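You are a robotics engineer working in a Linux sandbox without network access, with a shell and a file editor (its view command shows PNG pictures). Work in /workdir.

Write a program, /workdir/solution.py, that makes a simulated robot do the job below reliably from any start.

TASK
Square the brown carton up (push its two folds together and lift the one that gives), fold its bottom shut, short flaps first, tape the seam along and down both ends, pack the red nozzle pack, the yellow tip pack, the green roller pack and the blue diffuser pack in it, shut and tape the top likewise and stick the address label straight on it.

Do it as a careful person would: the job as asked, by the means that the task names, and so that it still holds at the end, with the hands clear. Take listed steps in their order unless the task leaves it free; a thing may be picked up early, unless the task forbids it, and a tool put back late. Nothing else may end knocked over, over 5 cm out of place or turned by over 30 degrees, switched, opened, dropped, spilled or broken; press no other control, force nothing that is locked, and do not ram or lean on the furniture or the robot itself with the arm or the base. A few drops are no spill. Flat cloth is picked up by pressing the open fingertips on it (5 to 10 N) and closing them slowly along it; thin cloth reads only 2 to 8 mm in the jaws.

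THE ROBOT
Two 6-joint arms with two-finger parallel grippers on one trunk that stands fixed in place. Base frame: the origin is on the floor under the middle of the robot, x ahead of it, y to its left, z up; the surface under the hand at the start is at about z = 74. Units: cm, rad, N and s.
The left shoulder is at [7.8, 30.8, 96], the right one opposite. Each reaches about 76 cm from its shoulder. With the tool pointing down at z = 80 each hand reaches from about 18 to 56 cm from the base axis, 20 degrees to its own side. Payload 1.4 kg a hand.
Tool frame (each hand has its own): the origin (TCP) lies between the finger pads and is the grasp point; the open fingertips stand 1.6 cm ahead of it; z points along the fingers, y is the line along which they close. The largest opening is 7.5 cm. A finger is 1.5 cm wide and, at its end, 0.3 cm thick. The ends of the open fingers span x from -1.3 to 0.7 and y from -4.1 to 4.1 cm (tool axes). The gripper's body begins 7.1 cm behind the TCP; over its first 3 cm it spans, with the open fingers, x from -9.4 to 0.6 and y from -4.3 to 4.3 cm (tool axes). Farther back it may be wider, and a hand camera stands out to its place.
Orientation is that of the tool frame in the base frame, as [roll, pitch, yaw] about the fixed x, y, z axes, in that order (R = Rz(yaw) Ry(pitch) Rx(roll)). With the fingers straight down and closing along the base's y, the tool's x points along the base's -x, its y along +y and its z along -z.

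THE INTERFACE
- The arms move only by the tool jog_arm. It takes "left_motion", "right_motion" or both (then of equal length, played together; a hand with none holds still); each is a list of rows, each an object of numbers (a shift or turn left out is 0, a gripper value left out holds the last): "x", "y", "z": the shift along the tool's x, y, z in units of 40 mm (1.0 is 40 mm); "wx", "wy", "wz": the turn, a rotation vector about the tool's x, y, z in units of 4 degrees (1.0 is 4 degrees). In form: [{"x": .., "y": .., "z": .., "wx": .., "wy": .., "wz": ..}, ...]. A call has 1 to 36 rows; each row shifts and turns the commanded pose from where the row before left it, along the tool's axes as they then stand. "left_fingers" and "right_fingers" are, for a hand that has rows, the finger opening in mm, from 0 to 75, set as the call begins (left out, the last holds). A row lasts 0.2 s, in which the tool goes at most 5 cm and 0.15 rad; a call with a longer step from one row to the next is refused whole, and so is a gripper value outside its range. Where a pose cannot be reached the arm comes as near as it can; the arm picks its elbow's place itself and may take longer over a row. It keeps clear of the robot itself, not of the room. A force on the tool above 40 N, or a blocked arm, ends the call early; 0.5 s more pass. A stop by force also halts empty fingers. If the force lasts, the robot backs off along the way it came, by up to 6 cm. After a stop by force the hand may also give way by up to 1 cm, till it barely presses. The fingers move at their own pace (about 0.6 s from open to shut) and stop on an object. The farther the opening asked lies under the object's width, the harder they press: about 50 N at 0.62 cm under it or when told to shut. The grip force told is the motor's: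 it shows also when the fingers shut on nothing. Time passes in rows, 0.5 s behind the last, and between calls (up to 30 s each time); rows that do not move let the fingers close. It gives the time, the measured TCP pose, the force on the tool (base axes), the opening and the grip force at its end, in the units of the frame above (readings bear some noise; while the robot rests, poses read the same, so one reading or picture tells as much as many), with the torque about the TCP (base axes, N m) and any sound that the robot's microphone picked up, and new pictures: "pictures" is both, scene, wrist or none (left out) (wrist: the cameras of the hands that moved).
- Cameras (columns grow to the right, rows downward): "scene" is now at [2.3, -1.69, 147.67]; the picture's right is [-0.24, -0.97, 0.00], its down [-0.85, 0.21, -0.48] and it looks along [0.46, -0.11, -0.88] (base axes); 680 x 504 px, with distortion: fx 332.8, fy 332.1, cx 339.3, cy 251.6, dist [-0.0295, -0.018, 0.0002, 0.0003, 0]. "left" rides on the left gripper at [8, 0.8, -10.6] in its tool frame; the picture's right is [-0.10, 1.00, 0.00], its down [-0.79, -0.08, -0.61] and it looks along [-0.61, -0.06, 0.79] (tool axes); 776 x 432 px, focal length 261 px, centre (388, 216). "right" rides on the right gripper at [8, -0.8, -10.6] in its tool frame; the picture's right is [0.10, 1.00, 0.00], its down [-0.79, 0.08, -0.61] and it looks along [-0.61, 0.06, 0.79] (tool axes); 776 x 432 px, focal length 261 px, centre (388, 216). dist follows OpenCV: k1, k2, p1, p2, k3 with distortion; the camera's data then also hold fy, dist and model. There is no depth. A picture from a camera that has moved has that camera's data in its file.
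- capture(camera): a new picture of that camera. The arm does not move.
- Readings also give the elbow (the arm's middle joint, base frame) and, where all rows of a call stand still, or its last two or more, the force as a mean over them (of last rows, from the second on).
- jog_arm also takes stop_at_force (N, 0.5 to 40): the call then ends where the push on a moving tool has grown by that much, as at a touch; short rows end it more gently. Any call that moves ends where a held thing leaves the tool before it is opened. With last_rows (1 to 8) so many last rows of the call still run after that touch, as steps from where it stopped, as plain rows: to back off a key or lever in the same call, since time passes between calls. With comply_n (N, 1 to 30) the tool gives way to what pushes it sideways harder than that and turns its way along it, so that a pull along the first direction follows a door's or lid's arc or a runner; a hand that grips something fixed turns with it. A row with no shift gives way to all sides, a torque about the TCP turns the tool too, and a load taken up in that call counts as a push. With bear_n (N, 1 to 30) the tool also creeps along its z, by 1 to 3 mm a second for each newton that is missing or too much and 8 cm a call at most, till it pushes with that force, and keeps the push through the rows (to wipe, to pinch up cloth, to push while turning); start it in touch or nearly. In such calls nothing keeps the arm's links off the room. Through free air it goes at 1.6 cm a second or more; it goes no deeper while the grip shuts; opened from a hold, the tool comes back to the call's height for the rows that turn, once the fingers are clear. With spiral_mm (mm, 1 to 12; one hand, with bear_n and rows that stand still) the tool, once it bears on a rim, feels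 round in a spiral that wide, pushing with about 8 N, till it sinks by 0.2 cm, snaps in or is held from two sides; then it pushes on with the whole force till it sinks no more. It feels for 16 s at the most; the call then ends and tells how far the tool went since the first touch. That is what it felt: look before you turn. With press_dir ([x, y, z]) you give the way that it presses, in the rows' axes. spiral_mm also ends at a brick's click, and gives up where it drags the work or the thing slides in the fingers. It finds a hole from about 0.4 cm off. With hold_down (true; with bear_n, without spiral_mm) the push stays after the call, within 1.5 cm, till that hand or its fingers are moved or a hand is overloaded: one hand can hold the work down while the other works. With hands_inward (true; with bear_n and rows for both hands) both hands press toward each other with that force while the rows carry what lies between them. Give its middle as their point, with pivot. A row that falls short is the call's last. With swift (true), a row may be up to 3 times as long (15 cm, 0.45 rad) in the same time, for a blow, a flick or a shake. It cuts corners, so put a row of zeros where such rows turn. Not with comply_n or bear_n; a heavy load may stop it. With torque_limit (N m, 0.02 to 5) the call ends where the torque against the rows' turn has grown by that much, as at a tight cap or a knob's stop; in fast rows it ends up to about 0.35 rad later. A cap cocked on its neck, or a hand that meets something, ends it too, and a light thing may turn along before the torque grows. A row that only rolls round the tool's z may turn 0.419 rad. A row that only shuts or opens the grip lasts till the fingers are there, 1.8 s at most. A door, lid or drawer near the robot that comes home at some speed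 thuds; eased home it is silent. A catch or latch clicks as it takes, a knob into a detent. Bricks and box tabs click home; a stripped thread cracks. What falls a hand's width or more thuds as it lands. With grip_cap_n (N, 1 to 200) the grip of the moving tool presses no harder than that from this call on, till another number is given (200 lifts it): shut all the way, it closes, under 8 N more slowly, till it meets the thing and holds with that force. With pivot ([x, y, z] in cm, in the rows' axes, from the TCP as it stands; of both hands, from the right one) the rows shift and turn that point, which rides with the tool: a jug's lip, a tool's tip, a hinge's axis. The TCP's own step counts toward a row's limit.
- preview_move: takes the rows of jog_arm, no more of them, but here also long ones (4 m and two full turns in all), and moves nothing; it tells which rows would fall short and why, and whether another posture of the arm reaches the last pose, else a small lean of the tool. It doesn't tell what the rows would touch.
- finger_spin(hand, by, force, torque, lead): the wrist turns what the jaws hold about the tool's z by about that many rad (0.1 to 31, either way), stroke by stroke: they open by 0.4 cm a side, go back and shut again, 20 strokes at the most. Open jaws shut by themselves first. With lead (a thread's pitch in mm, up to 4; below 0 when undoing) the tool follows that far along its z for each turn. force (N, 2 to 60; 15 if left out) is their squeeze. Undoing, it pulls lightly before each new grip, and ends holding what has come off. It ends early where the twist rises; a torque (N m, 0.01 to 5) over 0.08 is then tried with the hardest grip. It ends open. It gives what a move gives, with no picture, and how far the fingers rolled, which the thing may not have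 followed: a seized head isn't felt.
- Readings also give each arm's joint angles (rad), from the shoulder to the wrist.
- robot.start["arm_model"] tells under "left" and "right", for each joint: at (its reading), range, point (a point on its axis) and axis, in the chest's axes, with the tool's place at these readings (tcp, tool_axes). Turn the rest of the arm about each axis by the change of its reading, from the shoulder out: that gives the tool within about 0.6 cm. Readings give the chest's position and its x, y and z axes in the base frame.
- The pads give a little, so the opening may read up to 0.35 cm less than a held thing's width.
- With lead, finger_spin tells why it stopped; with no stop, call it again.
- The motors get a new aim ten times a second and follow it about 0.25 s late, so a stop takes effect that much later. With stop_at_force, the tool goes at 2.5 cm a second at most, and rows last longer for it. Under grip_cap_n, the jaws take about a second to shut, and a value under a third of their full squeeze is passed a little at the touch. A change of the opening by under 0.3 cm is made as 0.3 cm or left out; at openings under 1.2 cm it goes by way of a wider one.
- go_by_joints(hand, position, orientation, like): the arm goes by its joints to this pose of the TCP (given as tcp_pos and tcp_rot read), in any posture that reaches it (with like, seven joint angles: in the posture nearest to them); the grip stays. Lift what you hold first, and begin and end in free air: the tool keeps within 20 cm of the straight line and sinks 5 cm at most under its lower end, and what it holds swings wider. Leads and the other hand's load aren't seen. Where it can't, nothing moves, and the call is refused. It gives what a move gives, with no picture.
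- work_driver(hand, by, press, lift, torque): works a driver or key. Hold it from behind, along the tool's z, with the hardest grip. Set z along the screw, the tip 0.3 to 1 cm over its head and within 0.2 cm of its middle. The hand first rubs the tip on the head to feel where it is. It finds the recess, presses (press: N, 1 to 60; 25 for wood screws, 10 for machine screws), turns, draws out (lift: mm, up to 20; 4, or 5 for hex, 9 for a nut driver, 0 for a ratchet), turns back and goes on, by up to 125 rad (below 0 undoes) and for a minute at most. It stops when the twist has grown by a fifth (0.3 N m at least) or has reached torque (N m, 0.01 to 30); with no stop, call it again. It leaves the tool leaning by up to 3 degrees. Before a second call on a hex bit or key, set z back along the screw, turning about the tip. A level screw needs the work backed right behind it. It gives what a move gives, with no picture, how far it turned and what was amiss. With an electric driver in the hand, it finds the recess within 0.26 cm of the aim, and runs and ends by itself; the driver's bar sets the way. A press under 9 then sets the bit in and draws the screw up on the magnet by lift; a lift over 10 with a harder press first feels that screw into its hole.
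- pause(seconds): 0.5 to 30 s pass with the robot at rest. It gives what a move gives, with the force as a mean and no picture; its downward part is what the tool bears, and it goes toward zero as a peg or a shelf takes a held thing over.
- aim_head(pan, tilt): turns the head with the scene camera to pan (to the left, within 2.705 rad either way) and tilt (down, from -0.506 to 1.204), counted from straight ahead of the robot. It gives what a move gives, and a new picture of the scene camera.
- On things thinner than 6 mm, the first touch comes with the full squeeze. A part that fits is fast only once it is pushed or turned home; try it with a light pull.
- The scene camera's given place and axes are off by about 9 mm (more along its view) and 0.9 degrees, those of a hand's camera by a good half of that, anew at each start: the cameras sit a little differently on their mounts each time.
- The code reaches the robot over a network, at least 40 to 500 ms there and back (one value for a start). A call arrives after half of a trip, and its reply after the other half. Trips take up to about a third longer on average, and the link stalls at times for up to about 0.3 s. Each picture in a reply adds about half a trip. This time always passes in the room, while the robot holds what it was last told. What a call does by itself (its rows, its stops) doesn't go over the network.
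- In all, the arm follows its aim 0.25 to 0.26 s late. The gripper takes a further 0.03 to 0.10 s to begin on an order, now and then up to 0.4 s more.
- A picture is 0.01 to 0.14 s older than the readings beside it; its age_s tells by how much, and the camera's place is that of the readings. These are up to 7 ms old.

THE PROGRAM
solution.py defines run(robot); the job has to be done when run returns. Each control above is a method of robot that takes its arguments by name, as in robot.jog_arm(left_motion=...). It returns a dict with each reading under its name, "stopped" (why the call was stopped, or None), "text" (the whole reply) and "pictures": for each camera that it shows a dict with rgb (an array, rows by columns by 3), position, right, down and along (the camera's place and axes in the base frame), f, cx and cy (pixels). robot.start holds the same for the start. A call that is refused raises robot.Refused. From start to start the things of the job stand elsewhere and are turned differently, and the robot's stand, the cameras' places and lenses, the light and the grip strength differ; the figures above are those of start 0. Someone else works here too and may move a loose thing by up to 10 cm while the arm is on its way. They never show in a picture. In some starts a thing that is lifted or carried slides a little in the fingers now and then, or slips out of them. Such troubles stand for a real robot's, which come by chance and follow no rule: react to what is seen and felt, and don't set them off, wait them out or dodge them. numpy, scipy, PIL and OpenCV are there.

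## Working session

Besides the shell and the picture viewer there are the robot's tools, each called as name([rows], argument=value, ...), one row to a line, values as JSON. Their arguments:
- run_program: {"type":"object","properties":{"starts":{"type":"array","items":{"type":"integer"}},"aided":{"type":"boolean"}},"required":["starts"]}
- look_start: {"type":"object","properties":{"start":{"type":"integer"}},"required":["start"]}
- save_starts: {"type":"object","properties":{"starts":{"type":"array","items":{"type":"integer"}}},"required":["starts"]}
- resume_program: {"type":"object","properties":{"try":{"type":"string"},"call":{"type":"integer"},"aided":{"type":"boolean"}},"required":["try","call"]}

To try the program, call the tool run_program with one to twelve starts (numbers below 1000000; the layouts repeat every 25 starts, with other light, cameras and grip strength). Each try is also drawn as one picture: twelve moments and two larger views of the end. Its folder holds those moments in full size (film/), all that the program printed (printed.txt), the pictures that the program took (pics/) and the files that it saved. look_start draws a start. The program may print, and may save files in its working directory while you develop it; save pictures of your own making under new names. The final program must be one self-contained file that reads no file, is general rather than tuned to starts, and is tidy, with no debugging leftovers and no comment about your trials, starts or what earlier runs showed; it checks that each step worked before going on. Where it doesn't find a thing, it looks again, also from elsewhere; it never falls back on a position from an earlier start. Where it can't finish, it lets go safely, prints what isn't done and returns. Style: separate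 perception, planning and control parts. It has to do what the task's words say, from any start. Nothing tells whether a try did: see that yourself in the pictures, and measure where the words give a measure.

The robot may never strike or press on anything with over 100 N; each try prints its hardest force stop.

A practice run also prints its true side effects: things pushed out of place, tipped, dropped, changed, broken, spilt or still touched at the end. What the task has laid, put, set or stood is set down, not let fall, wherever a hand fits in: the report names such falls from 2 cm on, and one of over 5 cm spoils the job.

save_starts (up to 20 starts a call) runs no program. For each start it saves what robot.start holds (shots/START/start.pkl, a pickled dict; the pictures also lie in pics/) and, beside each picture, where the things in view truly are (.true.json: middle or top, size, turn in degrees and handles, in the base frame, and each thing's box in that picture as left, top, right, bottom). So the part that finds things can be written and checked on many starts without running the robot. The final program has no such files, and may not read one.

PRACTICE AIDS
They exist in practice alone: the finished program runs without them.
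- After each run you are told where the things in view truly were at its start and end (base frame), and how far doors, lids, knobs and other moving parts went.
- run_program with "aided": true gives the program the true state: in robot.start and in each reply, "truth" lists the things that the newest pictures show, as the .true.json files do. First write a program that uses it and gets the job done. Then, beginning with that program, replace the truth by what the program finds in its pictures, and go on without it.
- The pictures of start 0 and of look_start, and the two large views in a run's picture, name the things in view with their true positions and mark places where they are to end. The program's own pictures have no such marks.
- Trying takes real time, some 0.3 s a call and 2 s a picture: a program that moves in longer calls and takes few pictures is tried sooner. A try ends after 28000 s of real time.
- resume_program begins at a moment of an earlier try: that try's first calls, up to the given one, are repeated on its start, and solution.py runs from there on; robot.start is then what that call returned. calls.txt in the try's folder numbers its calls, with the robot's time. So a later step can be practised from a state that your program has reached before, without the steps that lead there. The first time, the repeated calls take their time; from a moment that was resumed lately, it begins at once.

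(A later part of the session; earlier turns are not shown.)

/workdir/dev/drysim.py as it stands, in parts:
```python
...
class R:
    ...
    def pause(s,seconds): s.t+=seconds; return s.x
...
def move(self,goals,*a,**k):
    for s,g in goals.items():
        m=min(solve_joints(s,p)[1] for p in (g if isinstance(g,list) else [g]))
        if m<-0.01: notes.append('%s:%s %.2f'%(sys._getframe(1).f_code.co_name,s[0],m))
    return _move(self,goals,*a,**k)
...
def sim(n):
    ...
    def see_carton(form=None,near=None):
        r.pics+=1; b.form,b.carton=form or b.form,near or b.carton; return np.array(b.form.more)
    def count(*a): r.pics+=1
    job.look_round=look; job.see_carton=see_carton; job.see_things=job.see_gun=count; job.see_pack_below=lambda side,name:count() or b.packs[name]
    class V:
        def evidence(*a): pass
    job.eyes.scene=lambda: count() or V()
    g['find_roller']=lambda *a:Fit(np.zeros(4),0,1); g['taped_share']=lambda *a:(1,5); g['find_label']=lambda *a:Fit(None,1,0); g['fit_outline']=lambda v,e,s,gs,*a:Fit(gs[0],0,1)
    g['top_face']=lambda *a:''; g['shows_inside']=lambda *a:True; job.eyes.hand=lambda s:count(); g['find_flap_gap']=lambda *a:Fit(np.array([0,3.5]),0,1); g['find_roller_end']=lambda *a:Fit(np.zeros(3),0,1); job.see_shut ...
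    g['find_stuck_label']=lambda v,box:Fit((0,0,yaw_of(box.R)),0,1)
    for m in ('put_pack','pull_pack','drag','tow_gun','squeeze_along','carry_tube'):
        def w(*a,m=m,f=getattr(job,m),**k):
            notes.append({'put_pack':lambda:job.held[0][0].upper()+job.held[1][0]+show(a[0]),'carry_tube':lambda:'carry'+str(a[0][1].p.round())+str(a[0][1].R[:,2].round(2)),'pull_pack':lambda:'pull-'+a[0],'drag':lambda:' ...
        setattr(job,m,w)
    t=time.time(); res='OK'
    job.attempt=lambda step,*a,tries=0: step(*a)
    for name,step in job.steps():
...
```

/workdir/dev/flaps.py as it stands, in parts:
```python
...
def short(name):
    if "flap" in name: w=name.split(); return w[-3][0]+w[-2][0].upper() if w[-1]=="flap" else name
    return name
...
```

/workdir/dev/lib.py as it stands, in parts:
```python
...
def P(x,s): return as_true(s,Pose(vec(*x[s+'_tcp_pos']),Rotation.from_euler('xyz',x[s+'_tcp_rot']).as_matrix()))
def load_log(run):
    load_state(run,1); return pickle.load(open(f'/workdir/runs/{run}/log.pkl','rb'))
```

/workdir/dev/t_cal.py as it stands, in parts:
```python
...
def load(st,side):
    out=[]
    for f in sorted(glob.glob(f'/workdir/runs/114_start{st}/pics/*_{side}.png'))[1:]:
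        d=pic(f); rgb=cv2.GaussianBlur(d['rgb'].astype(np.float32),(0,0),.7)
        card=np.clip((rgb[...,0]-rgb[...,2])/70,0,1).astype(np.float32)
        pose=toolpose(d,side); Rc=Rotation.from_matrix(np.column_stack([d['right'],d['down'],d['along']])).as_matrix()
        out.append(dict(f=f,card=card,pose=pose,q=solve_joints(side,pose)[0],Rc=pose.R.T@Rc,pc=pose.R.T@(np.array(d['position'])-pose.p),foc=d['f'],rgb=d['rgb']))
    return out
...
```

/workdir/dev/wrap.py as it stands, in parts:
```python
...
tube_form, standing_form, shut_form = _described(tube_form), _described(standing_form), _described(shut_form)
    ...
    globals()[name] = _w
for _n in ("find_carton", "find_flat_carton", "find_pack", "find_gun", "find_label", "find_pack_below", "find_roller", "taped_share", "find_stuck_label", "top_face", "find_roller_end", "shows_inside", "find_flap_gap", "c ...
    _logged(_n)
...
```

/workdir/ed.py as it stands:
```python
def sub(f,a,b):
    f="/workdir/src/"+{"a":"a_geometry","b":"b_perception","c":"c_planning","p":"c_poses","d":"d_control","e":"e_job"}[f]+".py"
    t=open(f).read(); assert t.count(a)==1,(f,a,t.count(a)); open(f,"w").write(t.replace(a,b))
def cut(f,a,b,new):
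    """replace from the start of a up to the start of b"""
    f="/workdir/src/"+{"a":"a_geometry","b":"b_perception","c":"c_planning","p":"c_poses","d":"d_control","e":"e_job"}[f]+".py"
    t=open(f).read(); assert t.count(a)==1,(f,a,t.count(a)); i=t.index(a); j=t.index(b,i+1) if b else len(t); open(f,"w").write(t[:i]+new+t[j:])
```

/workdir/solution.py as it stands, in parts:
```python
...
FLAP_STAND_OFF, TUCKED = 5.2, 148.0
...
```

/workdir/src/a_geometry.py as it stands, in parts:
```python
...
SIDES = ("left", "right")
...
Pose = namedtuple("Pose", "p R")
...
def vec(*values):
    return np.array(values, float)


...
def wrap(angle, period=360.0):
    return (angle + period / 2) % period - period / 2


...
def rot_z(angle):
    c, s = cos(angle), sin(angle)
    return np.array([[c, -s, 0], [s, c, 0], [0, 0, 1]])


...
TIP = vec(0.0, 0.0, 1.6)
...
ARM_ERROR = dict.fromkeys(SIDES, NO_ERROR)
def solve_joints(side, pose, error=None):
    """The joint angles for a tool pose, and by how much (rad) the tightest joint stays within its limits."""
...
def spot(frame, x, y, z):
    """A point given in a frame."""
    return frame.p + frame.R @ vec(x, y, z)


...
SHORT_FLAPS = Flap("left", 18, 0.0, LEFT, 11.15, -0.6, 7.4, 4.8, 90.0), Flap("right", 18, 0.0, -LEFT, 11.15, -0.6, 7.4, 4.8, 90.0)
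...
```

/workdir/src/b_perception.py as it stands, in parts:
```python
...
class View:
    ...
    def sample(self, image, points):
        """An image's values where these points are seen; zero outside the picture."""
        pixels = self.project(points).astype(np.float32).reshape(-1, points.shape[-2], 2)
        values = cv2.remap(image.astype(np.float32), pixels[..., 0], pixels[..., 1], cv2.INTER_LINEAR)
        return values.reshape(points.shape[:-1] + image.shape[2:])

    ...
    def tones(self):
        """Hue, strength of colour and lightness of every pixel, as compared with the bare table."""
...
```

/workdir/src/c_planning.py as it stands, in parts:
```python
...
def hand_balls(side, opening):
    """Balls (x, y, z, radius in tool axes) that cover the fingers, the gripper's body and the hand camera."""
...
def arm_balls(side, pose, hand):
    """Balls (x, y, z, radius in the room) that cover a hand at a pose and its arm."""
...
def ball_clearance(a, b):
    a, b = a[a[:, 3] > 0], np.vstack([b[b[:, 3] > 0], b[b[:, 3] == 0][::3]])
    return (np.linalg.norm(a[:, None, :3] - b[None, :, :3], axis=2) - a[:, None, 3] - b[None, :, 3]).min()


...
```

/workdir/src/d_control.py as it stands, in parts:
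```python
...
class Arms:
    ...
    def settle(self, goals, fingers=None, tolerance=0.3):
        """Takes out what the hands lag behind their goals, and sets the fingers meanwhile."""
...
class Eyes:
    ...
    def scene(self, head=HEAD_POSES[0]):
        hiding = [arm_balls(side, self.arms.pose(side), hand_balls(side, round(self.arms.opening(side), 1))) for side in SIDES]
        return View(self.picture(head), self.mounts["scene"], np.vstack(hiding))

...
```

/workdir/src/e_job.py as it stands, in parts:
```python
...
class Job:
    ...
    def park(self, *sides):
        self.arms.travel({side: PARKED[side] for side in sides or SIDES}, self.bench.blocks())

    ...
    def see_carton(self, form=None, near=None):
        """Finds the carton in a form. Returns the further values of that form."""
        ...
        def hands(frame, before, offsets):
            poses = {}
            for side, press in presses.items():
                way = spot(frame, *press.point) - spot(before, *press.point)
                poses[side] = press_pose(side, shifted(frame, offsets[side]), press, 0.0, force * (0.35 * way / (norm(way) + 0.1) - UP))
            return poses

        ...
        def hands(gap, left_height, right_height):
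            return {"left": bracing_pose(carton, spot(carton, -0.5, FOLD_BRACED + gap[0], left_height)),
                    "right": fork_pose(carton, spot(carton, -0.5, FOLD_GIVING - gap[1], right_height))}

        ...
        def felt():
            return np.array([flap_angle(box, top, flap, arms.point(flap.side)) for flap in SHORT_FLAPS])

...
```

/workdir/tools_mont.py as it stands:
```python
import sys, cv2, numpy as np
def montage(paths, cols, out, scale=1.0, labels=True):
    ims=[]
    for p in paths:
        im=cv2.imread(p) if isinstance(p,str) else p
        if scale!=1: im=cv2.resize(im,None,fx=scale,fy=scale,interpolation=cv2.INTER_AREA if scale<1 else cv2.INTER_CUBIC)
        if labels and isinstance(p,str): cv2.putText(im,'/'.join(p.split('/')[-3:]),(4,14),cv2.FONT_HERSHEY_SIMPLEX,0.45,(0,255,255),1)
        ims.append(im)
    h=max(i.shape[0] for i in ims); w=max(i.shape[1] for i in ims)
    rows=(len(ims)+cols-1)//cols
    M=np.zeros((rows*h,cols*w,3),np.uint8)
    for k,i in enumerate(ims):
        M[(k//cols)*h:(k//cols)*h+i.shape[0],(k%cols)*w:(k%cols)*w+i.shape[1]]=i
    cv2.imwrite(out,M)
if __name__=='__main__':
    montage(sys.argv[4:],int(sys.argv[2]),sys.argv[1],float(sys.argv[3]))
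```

```bash
cd /workdir/dev; python3 - <<'E'
import pickle,numpy as np
R=pickle.load(open('/tmp/short.pkl','rb'))
k=0
for r in R:
    if (r[4]>=60 and r[6]<-.36) or (r[4]<60 and r[6]>-.6):
        k+=1
        if k%2==0 or r[4]<60: print(r[0][:3],r[0][9:],r[1],r[2],r[3],round(r[4]),r[5],*['%.2f'%v for v in r[6:9]],'ref%.2f'%r[10],round(r[11]),end=' ; ')
E
```

```text
112 14 106 b 1 97 161 -0.69 -0.45 -0.32 ref-0.34 -10 ; 112 15 450 t 0 85 66 -0.44 -0.35 -0.19 ref-0.25 5 ; 112 15 492 t 1 79 127 -0.85 -0.60 -0.44 ref-0.25 -2 ; 112 18 317 t 1 86 172 -0.57 -0.20 -0.07 ref-0.34 8 ; 112 20 187 b 0 14 275 -0.41 -0.31 -0.27 ref-0.51 72 ; 112 20 190 b 0 14 275 -0.28 -0.23 -0.19 ref-0.47 73 ; 112 20 194 b 0 11 275 -0.55 -0.45 -0.09 ref-0.01 60 ; 112 20 196 b 0 11 275 -0.59 -0.47 -0.15 ref-0.00 59 ; 112 22 107 b 1 92 156 -0.46 -0.26 -0.11 ref-0.28 -6 ; 112 23 117 b 1 93 139 -0.73 -0.56 -0.48 ref-0.51 -9 ; 112 24 156 b 1 10 187 -0.46 -0.36 -0.31 ref-0.67 -9 ; 112 24 159 b 1 10 187 -0.38 -0.29 -0.15 ref-0.66 -8 ; 112 24 160 b 0 20 253 -0.54 -0.21 -0.13 ref-0.91 97 ; 112 24 161 b 1 10 176 -0.39 -0.29 -0.25 ref-0.66 -11 ; 112 24 165 b 0 20 220 -0.54 -0.50 -0.47 ref-0.66 30 ; 112 24 165 b 1 10 220 -0.48 -0.44 -0.33 ref-0.66 30 ; 112 24 170 b 0 20 198 -0.41 -0.28 -0.20 ref-0.56 135 ; 112 24 176 b 0 20 198 -0.44 -0.33 -0.26 ref-0.49 133 ; 112 24 178 b 0 20 198 -0.37 -0.29 -0.24 ref-0.55 129 ; 112 8 359 t 1 85 165 -0.87 -0.49 -0.29 ref-0.34 3 ; 113 14 367 t 1 86 182 -0.70 -0.35 -0.19 ref-0.37 4 ; 113 19 415 t 1 86 198 -0.54 -0.21 -0.08 ref-0.35 12 ; 113 2 615 t 1 72 198 -0.41 -0.18 -0.01 ref-0.32 14 ; 113 2 644 t 1 72 187 -0.41 -0.21 -0.06 ref-0.33 4 ; 113 24 136 b 0 19 264 -0.28 -0.22 -0.18 ref-0.31 88 ; 113 24 139 b 0 19 264 -0.32 -0.19 -0.12 ref-0.46 89 ; 113 24 143 b 0 12 253 -0.59 -0.40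 -0.13 ref-0.42 54 ; 113 24 159 b 1 10 204 -0.54 -0.49 -0.10 ref-0.67 112 ; 113 24 190 b 1 8 275 -0.51 -0.42 -0.37 ref-0.11 100 ; 109 1 333 t 1 86 187 -0.40 -0.20 -0.08 ref-0.35 5 ; 109 10 339 t 1 86 188 -0.56 -0.24 -0.11 ref-0.18 7 ; 109 11 319 t 1 86 134 -0.67 -0.45 -0.34 ref-0.30 -1 ; 109 16 463 t 1 86 176 -0.42 -0.20 -0.06 ref-0.27 15 ; 109 2 356 t 1 73 198 -0.50 -0.24 -0.06 ref-0.33 6 ; 109 2 367 t 1 73 198 -0.40 -0.18 -0.03 ref-0.32 10 ; 109 2 395 t 1 74 198 -0.46 -0.19 -0.02 ref-0.33 11 ; 109 21 123 b 1 97 165 -0.67 -0.41 -0.30 ref-0.34 -6 ; 109 21 382 t 1 72 240 -0.80 -0.03 0.04 ref-0.25 54 ; 109 21 402 t 1 72 264 -1.24 -0.06 0.01 ref-0.10 54 ; 109 5 84 b 1 97 173 -0.36 -0.22 -0.12 ref-0.29 -3 ; 
```

```bash
cd /workdir/dev; cat > t_tuck2.py <<'E'
from lib import *
run,n0,n1=sys.argv[1],int(sys.argv[2]),int(sys.argv[3])
log=load_log(run); T={}
if len(sys.argv)>4:
    V,G=pickle.load(open('/tmp/cal3.pkl','rb'))
    for s in SIDES: ARM_ERROR[s]=V[int(sys.argv[4]),s][:9]
for n,name,chain,x,aim in log:
    for t in x.get('truth') or []: T[t['name']]=t
    if n0<=n<=n1 and 'left_tcp_pos' in x:
        C=T['brown carton']; R=rot_z(C['yaw']+90); c=vec(*C['centre'])-R[:,0]*7.7*np.sign((vec(*C['centre'])-vec(*T['brown carton right top flap']['pivot']))@R[:,0]); box=Pose(vec(*c[:2],74),R)
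        o=''
        for s in SIDES:
            h=P(x,s); o+=' %s tip%s z%s q%s'%(s[0],R.T@(spot(h,*TIP)-box.p),R.T@h.R[:,2],solve_joints(s,h)[0] if s=='right' else '')
        B=[arm_balls(s,P(x,s),hand_balls(s,0.0)) for s in SIDES]
        print(n,o,'%.0f %.0f'%(T['brown carton left top flap']['now'],T['brown carton right top flap']['now']),'apart %.1f'%ball_clearance(*B),'th',T.get('brown carton left wall',{}).get('now'),T.get('brown carton back wall',{}).get('now'),np.array(x['right_contact_force']).round(),np.array(x['left_contact_force']).round())
for k in T:
    if 'pack' in k: print(k,R.T@(vec(*T[k]['centre'])-box.p),T[k]['tilt'],wrap(T[k]['yaw']-C['yaw']))
E
python3 t_tuck2.py 113_start2 601 608 2| sed 's/  */ /g'; python3 t_tuck2.py 112_start13 334 337 | sed 's/  */ /g'
```

```text
601 l tip[ 0.63 7.96 11.59] z[-0.01 -0.47 -0.88] q r tip[-0.94 -6.33 12.61] z[ 0.12 0.5 -0.86] q[ 0.35 0.52 1.58 0.85 1. -1.36] 58 62 apart 6.7 th 88.2 91.8 [-5. -3. 4.] [-1. 4. 3.]
602 l tip[ 0.58 7.33 10.21] z[-0.1 -0.53 -0.84] q r tip[-0.92 -5.81 10.37] z[ 0.07 0.54 -0.84] q[ 0.34 0.61 1.54 0.86 0.94 -1.37] 87 91 apart 7.0 th 88.2 91.8 [-5. -2. 3.] [2. 3. 7.]
603 l tip[0.65 5.79 8.2 ] z[-0.11 -0.57 -0.81] q r tip[-1.16 -5.79 7.94] z[ 0.05 0.49 -0.87] q[ 0.37 0.65 1.56 0.81 1. -1.34] 112 117 apart 5.6 th 88.2 91.8 [-1. 0. 4.] [ 1. -1. 4.]
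604 l tip[0.29 7.01 5.18] z[-0.13 -0.43 -0.89] q r tip[ 0.06 -5.77 7.39] z[ 0.09 0.39 -0.92] q[ 0.41 0.67 1.53 0.79 1.12 -1.32] 145 120 apart 3.3 th 88.2 91.8 [1. 4. 8.] [ 1. -3. 2.]
605 l tip[0.24 8.46 4.05] z[-0.12 -0.32 -0.94] q r tip[ 0.35 -5.82 7.24] z[ 0.1 0.37 -0.92] q[ 0.42 0.67 1.54 0.76 1.14 -1.31] 161 120 apart 3.4 th 88.2 91.8 [-3. 4. 9.] [-2. -3. 6.]
606 l tip[0.25 8.44 4.06] z[-0.12 -0.32 -0.94] q r tip[ 0.55 -6.08 7.35] z[ 0.11 0.37 -0.92] q[ 0.41 0.67 1.54 0.77 1.15 -1.31] 161 120 apart 3.6 th 88.2 91.8 [-3. 5. 10.] [-1. -3. 5.]
607 l tip[0.25 8.44 4.06] z[-0.12 -0.32 -0.94] q r tip[ 0.76 -5.96 7.24] z[ 0.11 0.37 -0.92] q[ 0.42 0.68 1.53 0.76 1.15 -1.31] 161 121 apart 3.4 th 88.2 91.8 [-4. 5. 11.] [-1. -3. 5.]
608 l tip[0.25 8.44 4.06] z[-0.11 -0.32 -0.94] q r tip[ 0.91 -5.94 7.21] z[ 0.12 0.37 -0.92] q[ 0.42 0.67 1.54 0.74 1.15 -1.32] 161 121 apart 3.4 th 88.2 91.8 [-0. 7. 13.] [-1. -4. 4.]
red nozzle pack [ -8.08 -19.05 2.1 ] 3 -169.0
yellow tip pack [ -1.31 -24.14 2.1 ] 0 17.0
green roller pack [ -7.54 -25.57 2.3 ] 0 11.0
blue diffuser pack [ -2.55 -16.3 2.1 ] 4 -168.0
334 l tip[-0.47 7.8 4.25] z[-0.04 -0.33 -0.94] q r tip[-1.47 -6. 7.16] z[ 0.03 0.47 -0.88] q[ 0.37 0.61 1.65 0.78 1.09 -1.35] 161 123 apart 4.6 th 87.4 92.6 [-0. 3. 6.] [-2. -1. 1.]
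335 l tip[-0.39 7.84 4.12] z[-0.03 -0.32 -0.95] q r tip[-0.81 -6.07 7.11] z[ 0.05 0.44 -0.9 ] q[ 0.38 0.62 1.63 0.77 1.13 -1.35] 162 123 apart 4.3 th 87.4 92.6 [0. 6. 7.] [ 1. -5. 2.]
336 l tip[-0.41 7.84 4.12] z[-0.03 -0.32 -0.95] q r tip[-0.7 -6.09 7.03] z[ 0.05 0.44 -0.9 ] q[ 0.38 0.62 1.63 0.76 1.13 -1.35] 162 123 apart 4.2 th 87.4 92.6 [1. 8. 9.] [-1. -2. 2.]
337 l tip[-0.4 7.84 4.12] z[-0.03 -0.32 -0.95] q r tip[-0.8 -6.13 6.97] z[ 0.05 0.44 -0.9 ] q[ 0.39 0.62 1.64 0.76 1.13 -1.35] 162 123 apart 4.2 th 87.4 92.6 [-3. 6. 11.] [ 0. -3. 2.]
red nozzle pack [-3.57 -8.84 2.1 ] 3 44.0
yellow tip pack [ 6.32 -9.65 2.1 ] 0 -134.0
green roller pack [ 1.48 -13.8 2.3 ] 0 -45.0
blue diffuser pack [ 1.42 -3.69 2. ] 3 -136.0
```

```bash
cd /workdir; cat > /tmp/e4.py <<'E'
from ed import sub,cut
sub('e','''            seen = self.see_carton(standing_form(top, len(SHORT_FLAPS)))[:2]
            folded = (felt > 118.0) & (seen > 55.0)
''','''            self.park()
            self.see_carton(standing_form(top, len(SHORT_FLAPS)))
            view = self.eyes.scene()
            folded = [angle > TUCKED_ENOUGH and flap_lightness(view, self.bench.carton, top, flap) > -0.5 - 0.15 * turn
                      for angle, flap in zip(felt, SHORT_FLAPS)]
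''')
sub('e','''        for _ in range(14):
            efforts = np.clip(efforts * np.where(felt() < angles - 11.0, 1.25, 0.8), 1.0, 3.1)
            angles = np.minimum(np.clip(felt(), 8.0, felt().min() + 20.0) + 21.0, TUCKED)
            arms.move(hands(angles, efforts), step=0.8)
            if felt().min() > 0.8 * TUCKED:
                arms.move(hands(TUCKED, 1.0), step=0.8)
                arms.settle(hands(TUCKED))
                arms.pause(15.0)
                break
''','''        deep_moves = 0
        for _ in range(16):
            efforts = np.clip(efforts * np.where(felt() < angles - 11.0, 1.25, 0.8), 1.0, np.where(felt() > TUCKED_ENOUGH, 1.3, 3.1))
            angles = np.minimum(np.clip(felt(), 8.0, felt().min() + 20.0) + 21.0, TUCKED)
            arms.move(hands(angles, efforts), step=0.8)
            deep_moves += felt().min() > TUCKED_ENOUGH
            if deep_moves == 3:
                arms.pause(15.0)
                break
''')
sub('p','FLAP_STAND_OFF, TUCKED = 5.2, 148.0','FLAP_STAND_OFF, TUCKED, TUCKED_ENOUGH = 5.2, 148.0, 106.0')
sub('b','''def find_flap_gap(view''','''def flap_lightness(view, box, top, flap):
    """How light it is where a folded short flap should lie; where that stands up, the box's dim inside shows instead."""
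    points = np.array([[spot(box, x, flap.out[1] * y, top + flap.rise) for x in np.arange(0.0, 6.1, 0.5)] for y in np.arange(5.0, 10.1, 0.5)])
    return float(np.percentile(view.sample(view.tones[2], points), 10))


def find_flap_gap(view''')
E
PYTHONPATH=/workdir python3 /tmp/e4.py
sed -i 's/"find_flap_gap", "calibrate_arm")/"find_flap_gap", "calibrate_arm", "flap_lightness")/' dev/wrap.py
sed -i "s/g\['top_face'\]=lambda \*a:'';/g['top_face']=lambda *a:''; g['flap_lightness']=lambda *a:0;/" dev/drysim.py
sed -n '/    def see_gun/,/    def pack(/p' src/e_job.py
```

```text
    def see_gun(self):
        found = self.eyes.find({"gun": lambda view: find_gun(view, self.bench.table)})
        self.bench.gun = on_table(*expect(found, "the tape gun is not found")["gun"])

    def reach_for_gun(self, over, opening):
        """Brings the open right hand over the gun, and makes sure that the gun has stayed where it was."""
        bench = self.bench
        self.arms.travel({"left": PARKED["left"], "right": over}, bench.blocks())
        self.arms.settle({"right": over}, {"right": opening})
        view = self.eyes.scene()
        fit = fit_outline(view, view.evidence("gun"), gun_shape, [(*bench.gun.p[:2], yaw_of(bench.gun.R))], (0.5, 0.5, 3.0))
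        expect(fit.misfit < 0.25 and alike(on_table(*fit.values), bench.gun, 2.0, 15.0), "the tape gun has moved")

    def tow_gun(self, frames, tow):
        arms = self.arms
        self.reach_for_gun(towing_pose(frames[0], tow, HOVER), 6.0)
        arms.move({"right": arms.lagging("right", towing_pose(frames[0], tow))}, step=1.2)
        arms.grip("right", 0.0)
        held = abs(arms.opening("right") - 2.6) < 0.8
        if held:
            arms.move({"right": [towing_pose(frame, tow) for frame in frames]}, step=1.0)
            arms.settle({"right": towing_pose(frames[-1], tow)}, tolerance=0.5)
            self.bench.gun = frames[-1]
        arms.move({"right": arms.pose("right")})
        arms.grip("right", 5.0)
        arms.move({"right": shifted(arms.aim["right"], UP * HOVER)}, step=1.6)
        expect(held, "the gun's handle is not in the jaws")
        self.park()
        self.see_gun()

    def take_gun(self):
        arms, bench = self.arms, self.bench
        for _ in range(3):
            if gun_fitness(bench.gun, bench.blocks("gun")) < 0.02:
                self.tow_gun(*expect(plan_tow_ready(bench.gun, bench.blocks("gun"), bench.table), "the tape gun is out of reach"))
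        self.reach_for_gun(gun_grasp_pose(bench.gun, 7.0), 6.0)
        arms.move({"right": arms.lagging("right", gun_grasp_pose(bench.gun))}, step=1.4)
        arms.grip("right", 0.0)
        if abs(arms.opening("right") - 2.6) > 0.6:
            arms.grip("right", 6.0)
            arms.move({"right": gun_grasp_pose(bench.gun, 7.0)}, step=1.5)
            raise Trouble("the gun's handle is not in the jaws")
        self.gun_rest, bench.gun, arms.load["right"] = bench.gun, None, GUN_IN_HAND
        arms.move({"right": carrying(gun_grasp_pose(self.gun_rest, 8.0))}, step=1.3)

    def put_gun(self):
        arms = self.arms
        high, low, down = (carrying(gun_grasp_pose(self.gun_rest, height)) for height in (8.0, 2.5, 0.0))
        arms.travel({"right": high}, self.bench.blocks())
        arms.move({"right": low}, step=1.5)
        arms.move({"right": [down, gun_grasp_pose(self.gun_rest, -0.3)]}, step=0.5)
        self.bench.gun, self.gun_rest = self.gun_rest, None
        arms.let_go("right", 6.0)
        arms.move({"right": shifted(arms.aim["right"], UP * 7.0)}, step=2.0)

    def lift_left_hand(self):
        self.arms.move({"left": [self.arms.pose("left"), shifted(self.arms.pose("left"), vec(0, 2.0, 4.5))]}, step=1.3)

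    def see_shut_box(self, top):
        """The box with its flaps down, as a view and a frame; the frame stays as it was if the box is not clearly seen."""
        view, bench = self.eyes.scene(), self.bench
        fit = find_carton(view, bench.table, shut_form(top), bench.carton)
        if trusted(fit) and alike(on_table(*fit.values), bench.carton, 5.0, 15.0):
            bench.carton = on_table(*fit.values)
        return view, bench.carton

    def tape(self, top):
        arms, bench = self.arms, self.bench
        self.fold_long_flaps(top)
        self.shift_for_taping(top, 3.5, 8.0, 0.04)
        self.take_gun()
        self.see_carton()
        roller = Roller(arms, bench.carton)
        along, height, lean = LINING_UP
        arms.travel({"right": taping_pose(roller.box, (0, along, top + height), lean, force=(0, 0))}, bench.blocks())
        roller.go(along, top + height, lean, learn=(0.7, 0.7, 0.7))
        fit = find_roller(self.eyes.scene(), roller.gun())
        expect(fit.seen > 0.5 and norm(fit.values[:2]) < 4.0, "the gun does not sit right in the hand")
        roller.correct(roller.box.R.T @ vec(*fit.values[:2], 0))
        self.unfolded = list(LONG_FLAPS)
        self.hold_flaps(top)
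        roller.box = self.see_shut_box(top)[1]
        self.tape_first_end(roller, top)
        self.unfolded = []
        self.tape_seam(roller, top)
        unbroken = self.tape_second_end(roller, top)
        self.lift_left_hand()
        self.park("left")
        self.put_gun()
        self.park()
        seam, end = taped_share(*self.see_shut_box(top), top)
        self.unfolded = list(LONG_FLAPS) if seam < 0.4 else []
        expect(unbroken and seam > 0.8 and end >= 3.0, "the tape does not cover the seam and the ends")
        bench.form = shut_form(top)

    def hold_flaps(self, top):
        """Presses both long flaps down with the open left hand, once its camera has brought it over the gap between them."""
        arms, box, hinge = self.arms, self.bench.carton, top + FLAPS[-1].rise
        self.approach({"left": straddle_pose(box, hinge + 9.0)}, {"left": FULL_OPENING})
        gap = find_flap_gap(self.eyes.hand("left"), box, hinge)
        if gap.seen > 0.75:
            expect(gap.values[1] < 6.3, "a long flap has sprung back too far")
            box = shifted(box, box.R @ AHEAD * gap.values[0])
        arms.move({"left": [arms.lagging("left", straddle_pose(box, hinge + height)) for height in (7.5, 4.5)]})
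        for height, force in ((3.0, 6.0), (1.5, 13.0), (0.3, 18.0)):
            arms.move({"left": straddle_pose(box, hinge + height, force)}, step=0.8)
        expect(-1.5 < arms.point("left")[2] - TABLE - hinge < 2.8, "the long flaps are not held down")
        arms.grip("left", 4.0)

    def tape_first_end(self, roller, top):
        """Sets the tape on the far end and rolls it up to the edge; where it is not heard to unwind, the roller is set anew."""
        start = top - TAPE_DOWN[top] + 0.6
        for aside in (0.0, 1.2, -2.4):
            roller.correct(AHEAD * aside)
            for _ in range(2):
                roller.go(-WALL - 2.0, start, -10, learn=(0.7, 0.6, 0.6))
            self.arms.heard = ""
            for _ in range(2):
                roller.go(-WALL, start, -10, (6.0, 0.0))
                roller.correct(LEFT * (-WALL - roller.place()[1]))
            for height in np.linspace(start, top - 0.5, 4)[1:]:
                roller.go(-WALL, height, -10, (6.0, 0.0))
            roller.go(-WALL - 1.0, top - 0.5, -10)
            if "rip" in self.arms.heard:
                break
        expect("rip" in self.arms.heard, "the tape does not stick to the far end")
        self.arms.heard = ""

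    def tape_seam(self, roller, top):
        arms, bench = self.arms, self.bench
        blocks = bench.blocks("carton") + [box_block(roller.box, top)]
        level = top + ROLLER_RADIUS

        def roll(*steps):
            for along, lean in steps:
                roller.go(along, level, lean, (0.0, -6.0), learn=(0.6, 0.4, 0.0))
                roller.correct(UP * 0.7 * (level - roller.place()[2]))

        for along in (-10.6, -9.8, -9.0):
            roller.go(roller.place()[1], level + 1.7, -10, learn=(0.6, 0.0, 0.6))
            for _ in range(2):
                roller.go(along, level + 1.7, -10, learn=(0.6, 0.6, 0.6))
            roller.go(along, level, -10, (0.0, -6.0))
            if roller.place()[2] > top + 0.2:
                break
        roll((-9.3, -9), (-7.8, -7), (-6.0, -4), (-4.0, 0))
        self.lift_left_hand()
        arms.travel({"left": Pose(vec(42.0, 38.0, 98.0), pointing(55, -70))}, bench.blocks())
        for steps in (((-2.0, 7),), ((0.0, 15), (1.8, 24)), ((4.0, 35), (6.0, 44), (7.5, 52))):
            fit = find_roller_end(self.eyes.scene(), roller.box, roller.place())
            if fit.seen > 0.35 and abs(fit.values[1]) < 1.5:
                roller.correct(fit.values * (0.8, 0.6, 0.0))
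            roll(*steps)
        hold = functools.partial(hold_down_pose, roller.box, top, *plan_hold_down(roller.box, top, roller.roller, bench.fixtures()))
        arms.travel({"left": shifted(hold(), UP * 3.0)}, blocks, keep=2.0)
        for share in (0.4, 0.7, 1.0):
            arms.move({"left": hold(share * HOLD_DOWN_FORCE)})
        for along in (8.8, 10.0):
            roller.go(along, level, 52, (0.0, -6.0), learn=(0.6, 0.4, 0.0))

    def tape_second_end(self, roller, top):
        """Rolls the tape down the near end and tips the gun till its blade cuts. Returns whether the strip was whole till then."""
        start, end = top - 1.4, top - TAPE_DOWN[top]
        for along, height in ((10.6, top + 2.2), (WALL + 1.5, top + 2.0), (WALL + 1.5, start)):
            roller.go(along, height, 52, learn=(0.6, 0.3, 0.6))
        for _ in range(3):
            roller.go(WALL + 1.2, start, 52, learn=(0.6, 0.3, 0.6))
            roller.go(WALL, start, 52, (-5.0, 0.0))
            before, roller.box = roller.box, self.see_shut_box(top)[1]
            if abs((spot(before, 0, WALL, 0) - roller.box.p) @ roller.box.R @ AHEAD) < 0.7:
                break
        roller.correct(LEFT * np.clip(WALL - roller.place()[1], -2.0, 2.0))
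        unbroken = "snap" not in self.arms.heard
        for height in np.linspace(start, end, 4)[1:]:
            roller.go(WALL, height, 52, (-5.0, 0.0), learn=(0.6, 0.0, 0.4))
        self.arms.heard = ""
        for lean in (42, 34, 27, 20, 14):
            roller.go(WALL, end, lean, (-4.5, 0.0))
            if "snap" in self.arms.heard:
                break
        roller.go(WALL + 3.5, end + 0.6, lean)
        return unbroken

    def return_gun(self):
        bench = self.bench
        for _ in range(3):
            if alike(bench.gun, self.gun_home, 2.0, 12.0):
                return
            frames, tow = expect(plan_tow_home(bench.gun, self.gun_home, bench.blocks("gun"), bench.table), "the gun cannot be put back")
            if alike(bench.gun, frames[-1], 1.2, 5.0):
                break
            self.tow_gun(frames, tow)
        expect(alike(bench.gun, self.gun_home, 4.5, 27.0), "the gun is not back in its place")

    # --- Packing and labelling ---

    def pack(self, name):
```

```bash
cd /workdir/dev; (timeout 100 python3 drysim.py 6 > /tmp/d1.txt 2>&1 & timeout 100 python3 drysim.py 17 > /tmp/d2.txt 2>&1; wait); cat /tmp/d1.txt /tmp/d2.txt | cut -c1-400
```

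```text
6 OK 1082s 387 calls 76 pics cpu 36 Ly(41,32,-180) Lr(51,30,-90) Lg(61,32,0) Lb(58,20,0) drag(46,-8,-3) carry[31. -3. 90.][ 0.56 -0.8  -0.22] shift(44,-9,65) tow(63,-63,-1)(48,-64,20)(30,0,0) shift(45,-1,-4) roll roll shift(44,-10,65) tow(48,-64,20)(63,-63,-1)(30,0,0) shift(44,-12,-4)
17 OK 1157s 411 calls 81 pics cpu 42 Lr(41,30,90) Lg(51,32,-180) Ry(46,20,45) Ly(61,30,-45) pull-blue drag(65,-10,124) Rb(46,20,-135) Lb(56,22,-135) drag(44,-7,-3) carry[29. -3. 90.][ 0.54 -0.8  -0.28] shift(43,-9,65) tow(61,-61,15)(52,-61,22)(30,0,0) shift(43,0,-4) roll roll shift(42,-10,63) tow(52,-61,22)(61,-61,15)(30,0,0) shift(42,-18,-4)
```

```bash
cd /workdir; sed -i 's/if gap.seen > 0.75:/if gap.seen > 1.15:/' src/e_job.py; ./mkdev.py - -; grep -c "def experiment" solution.py
```

```text
0
```

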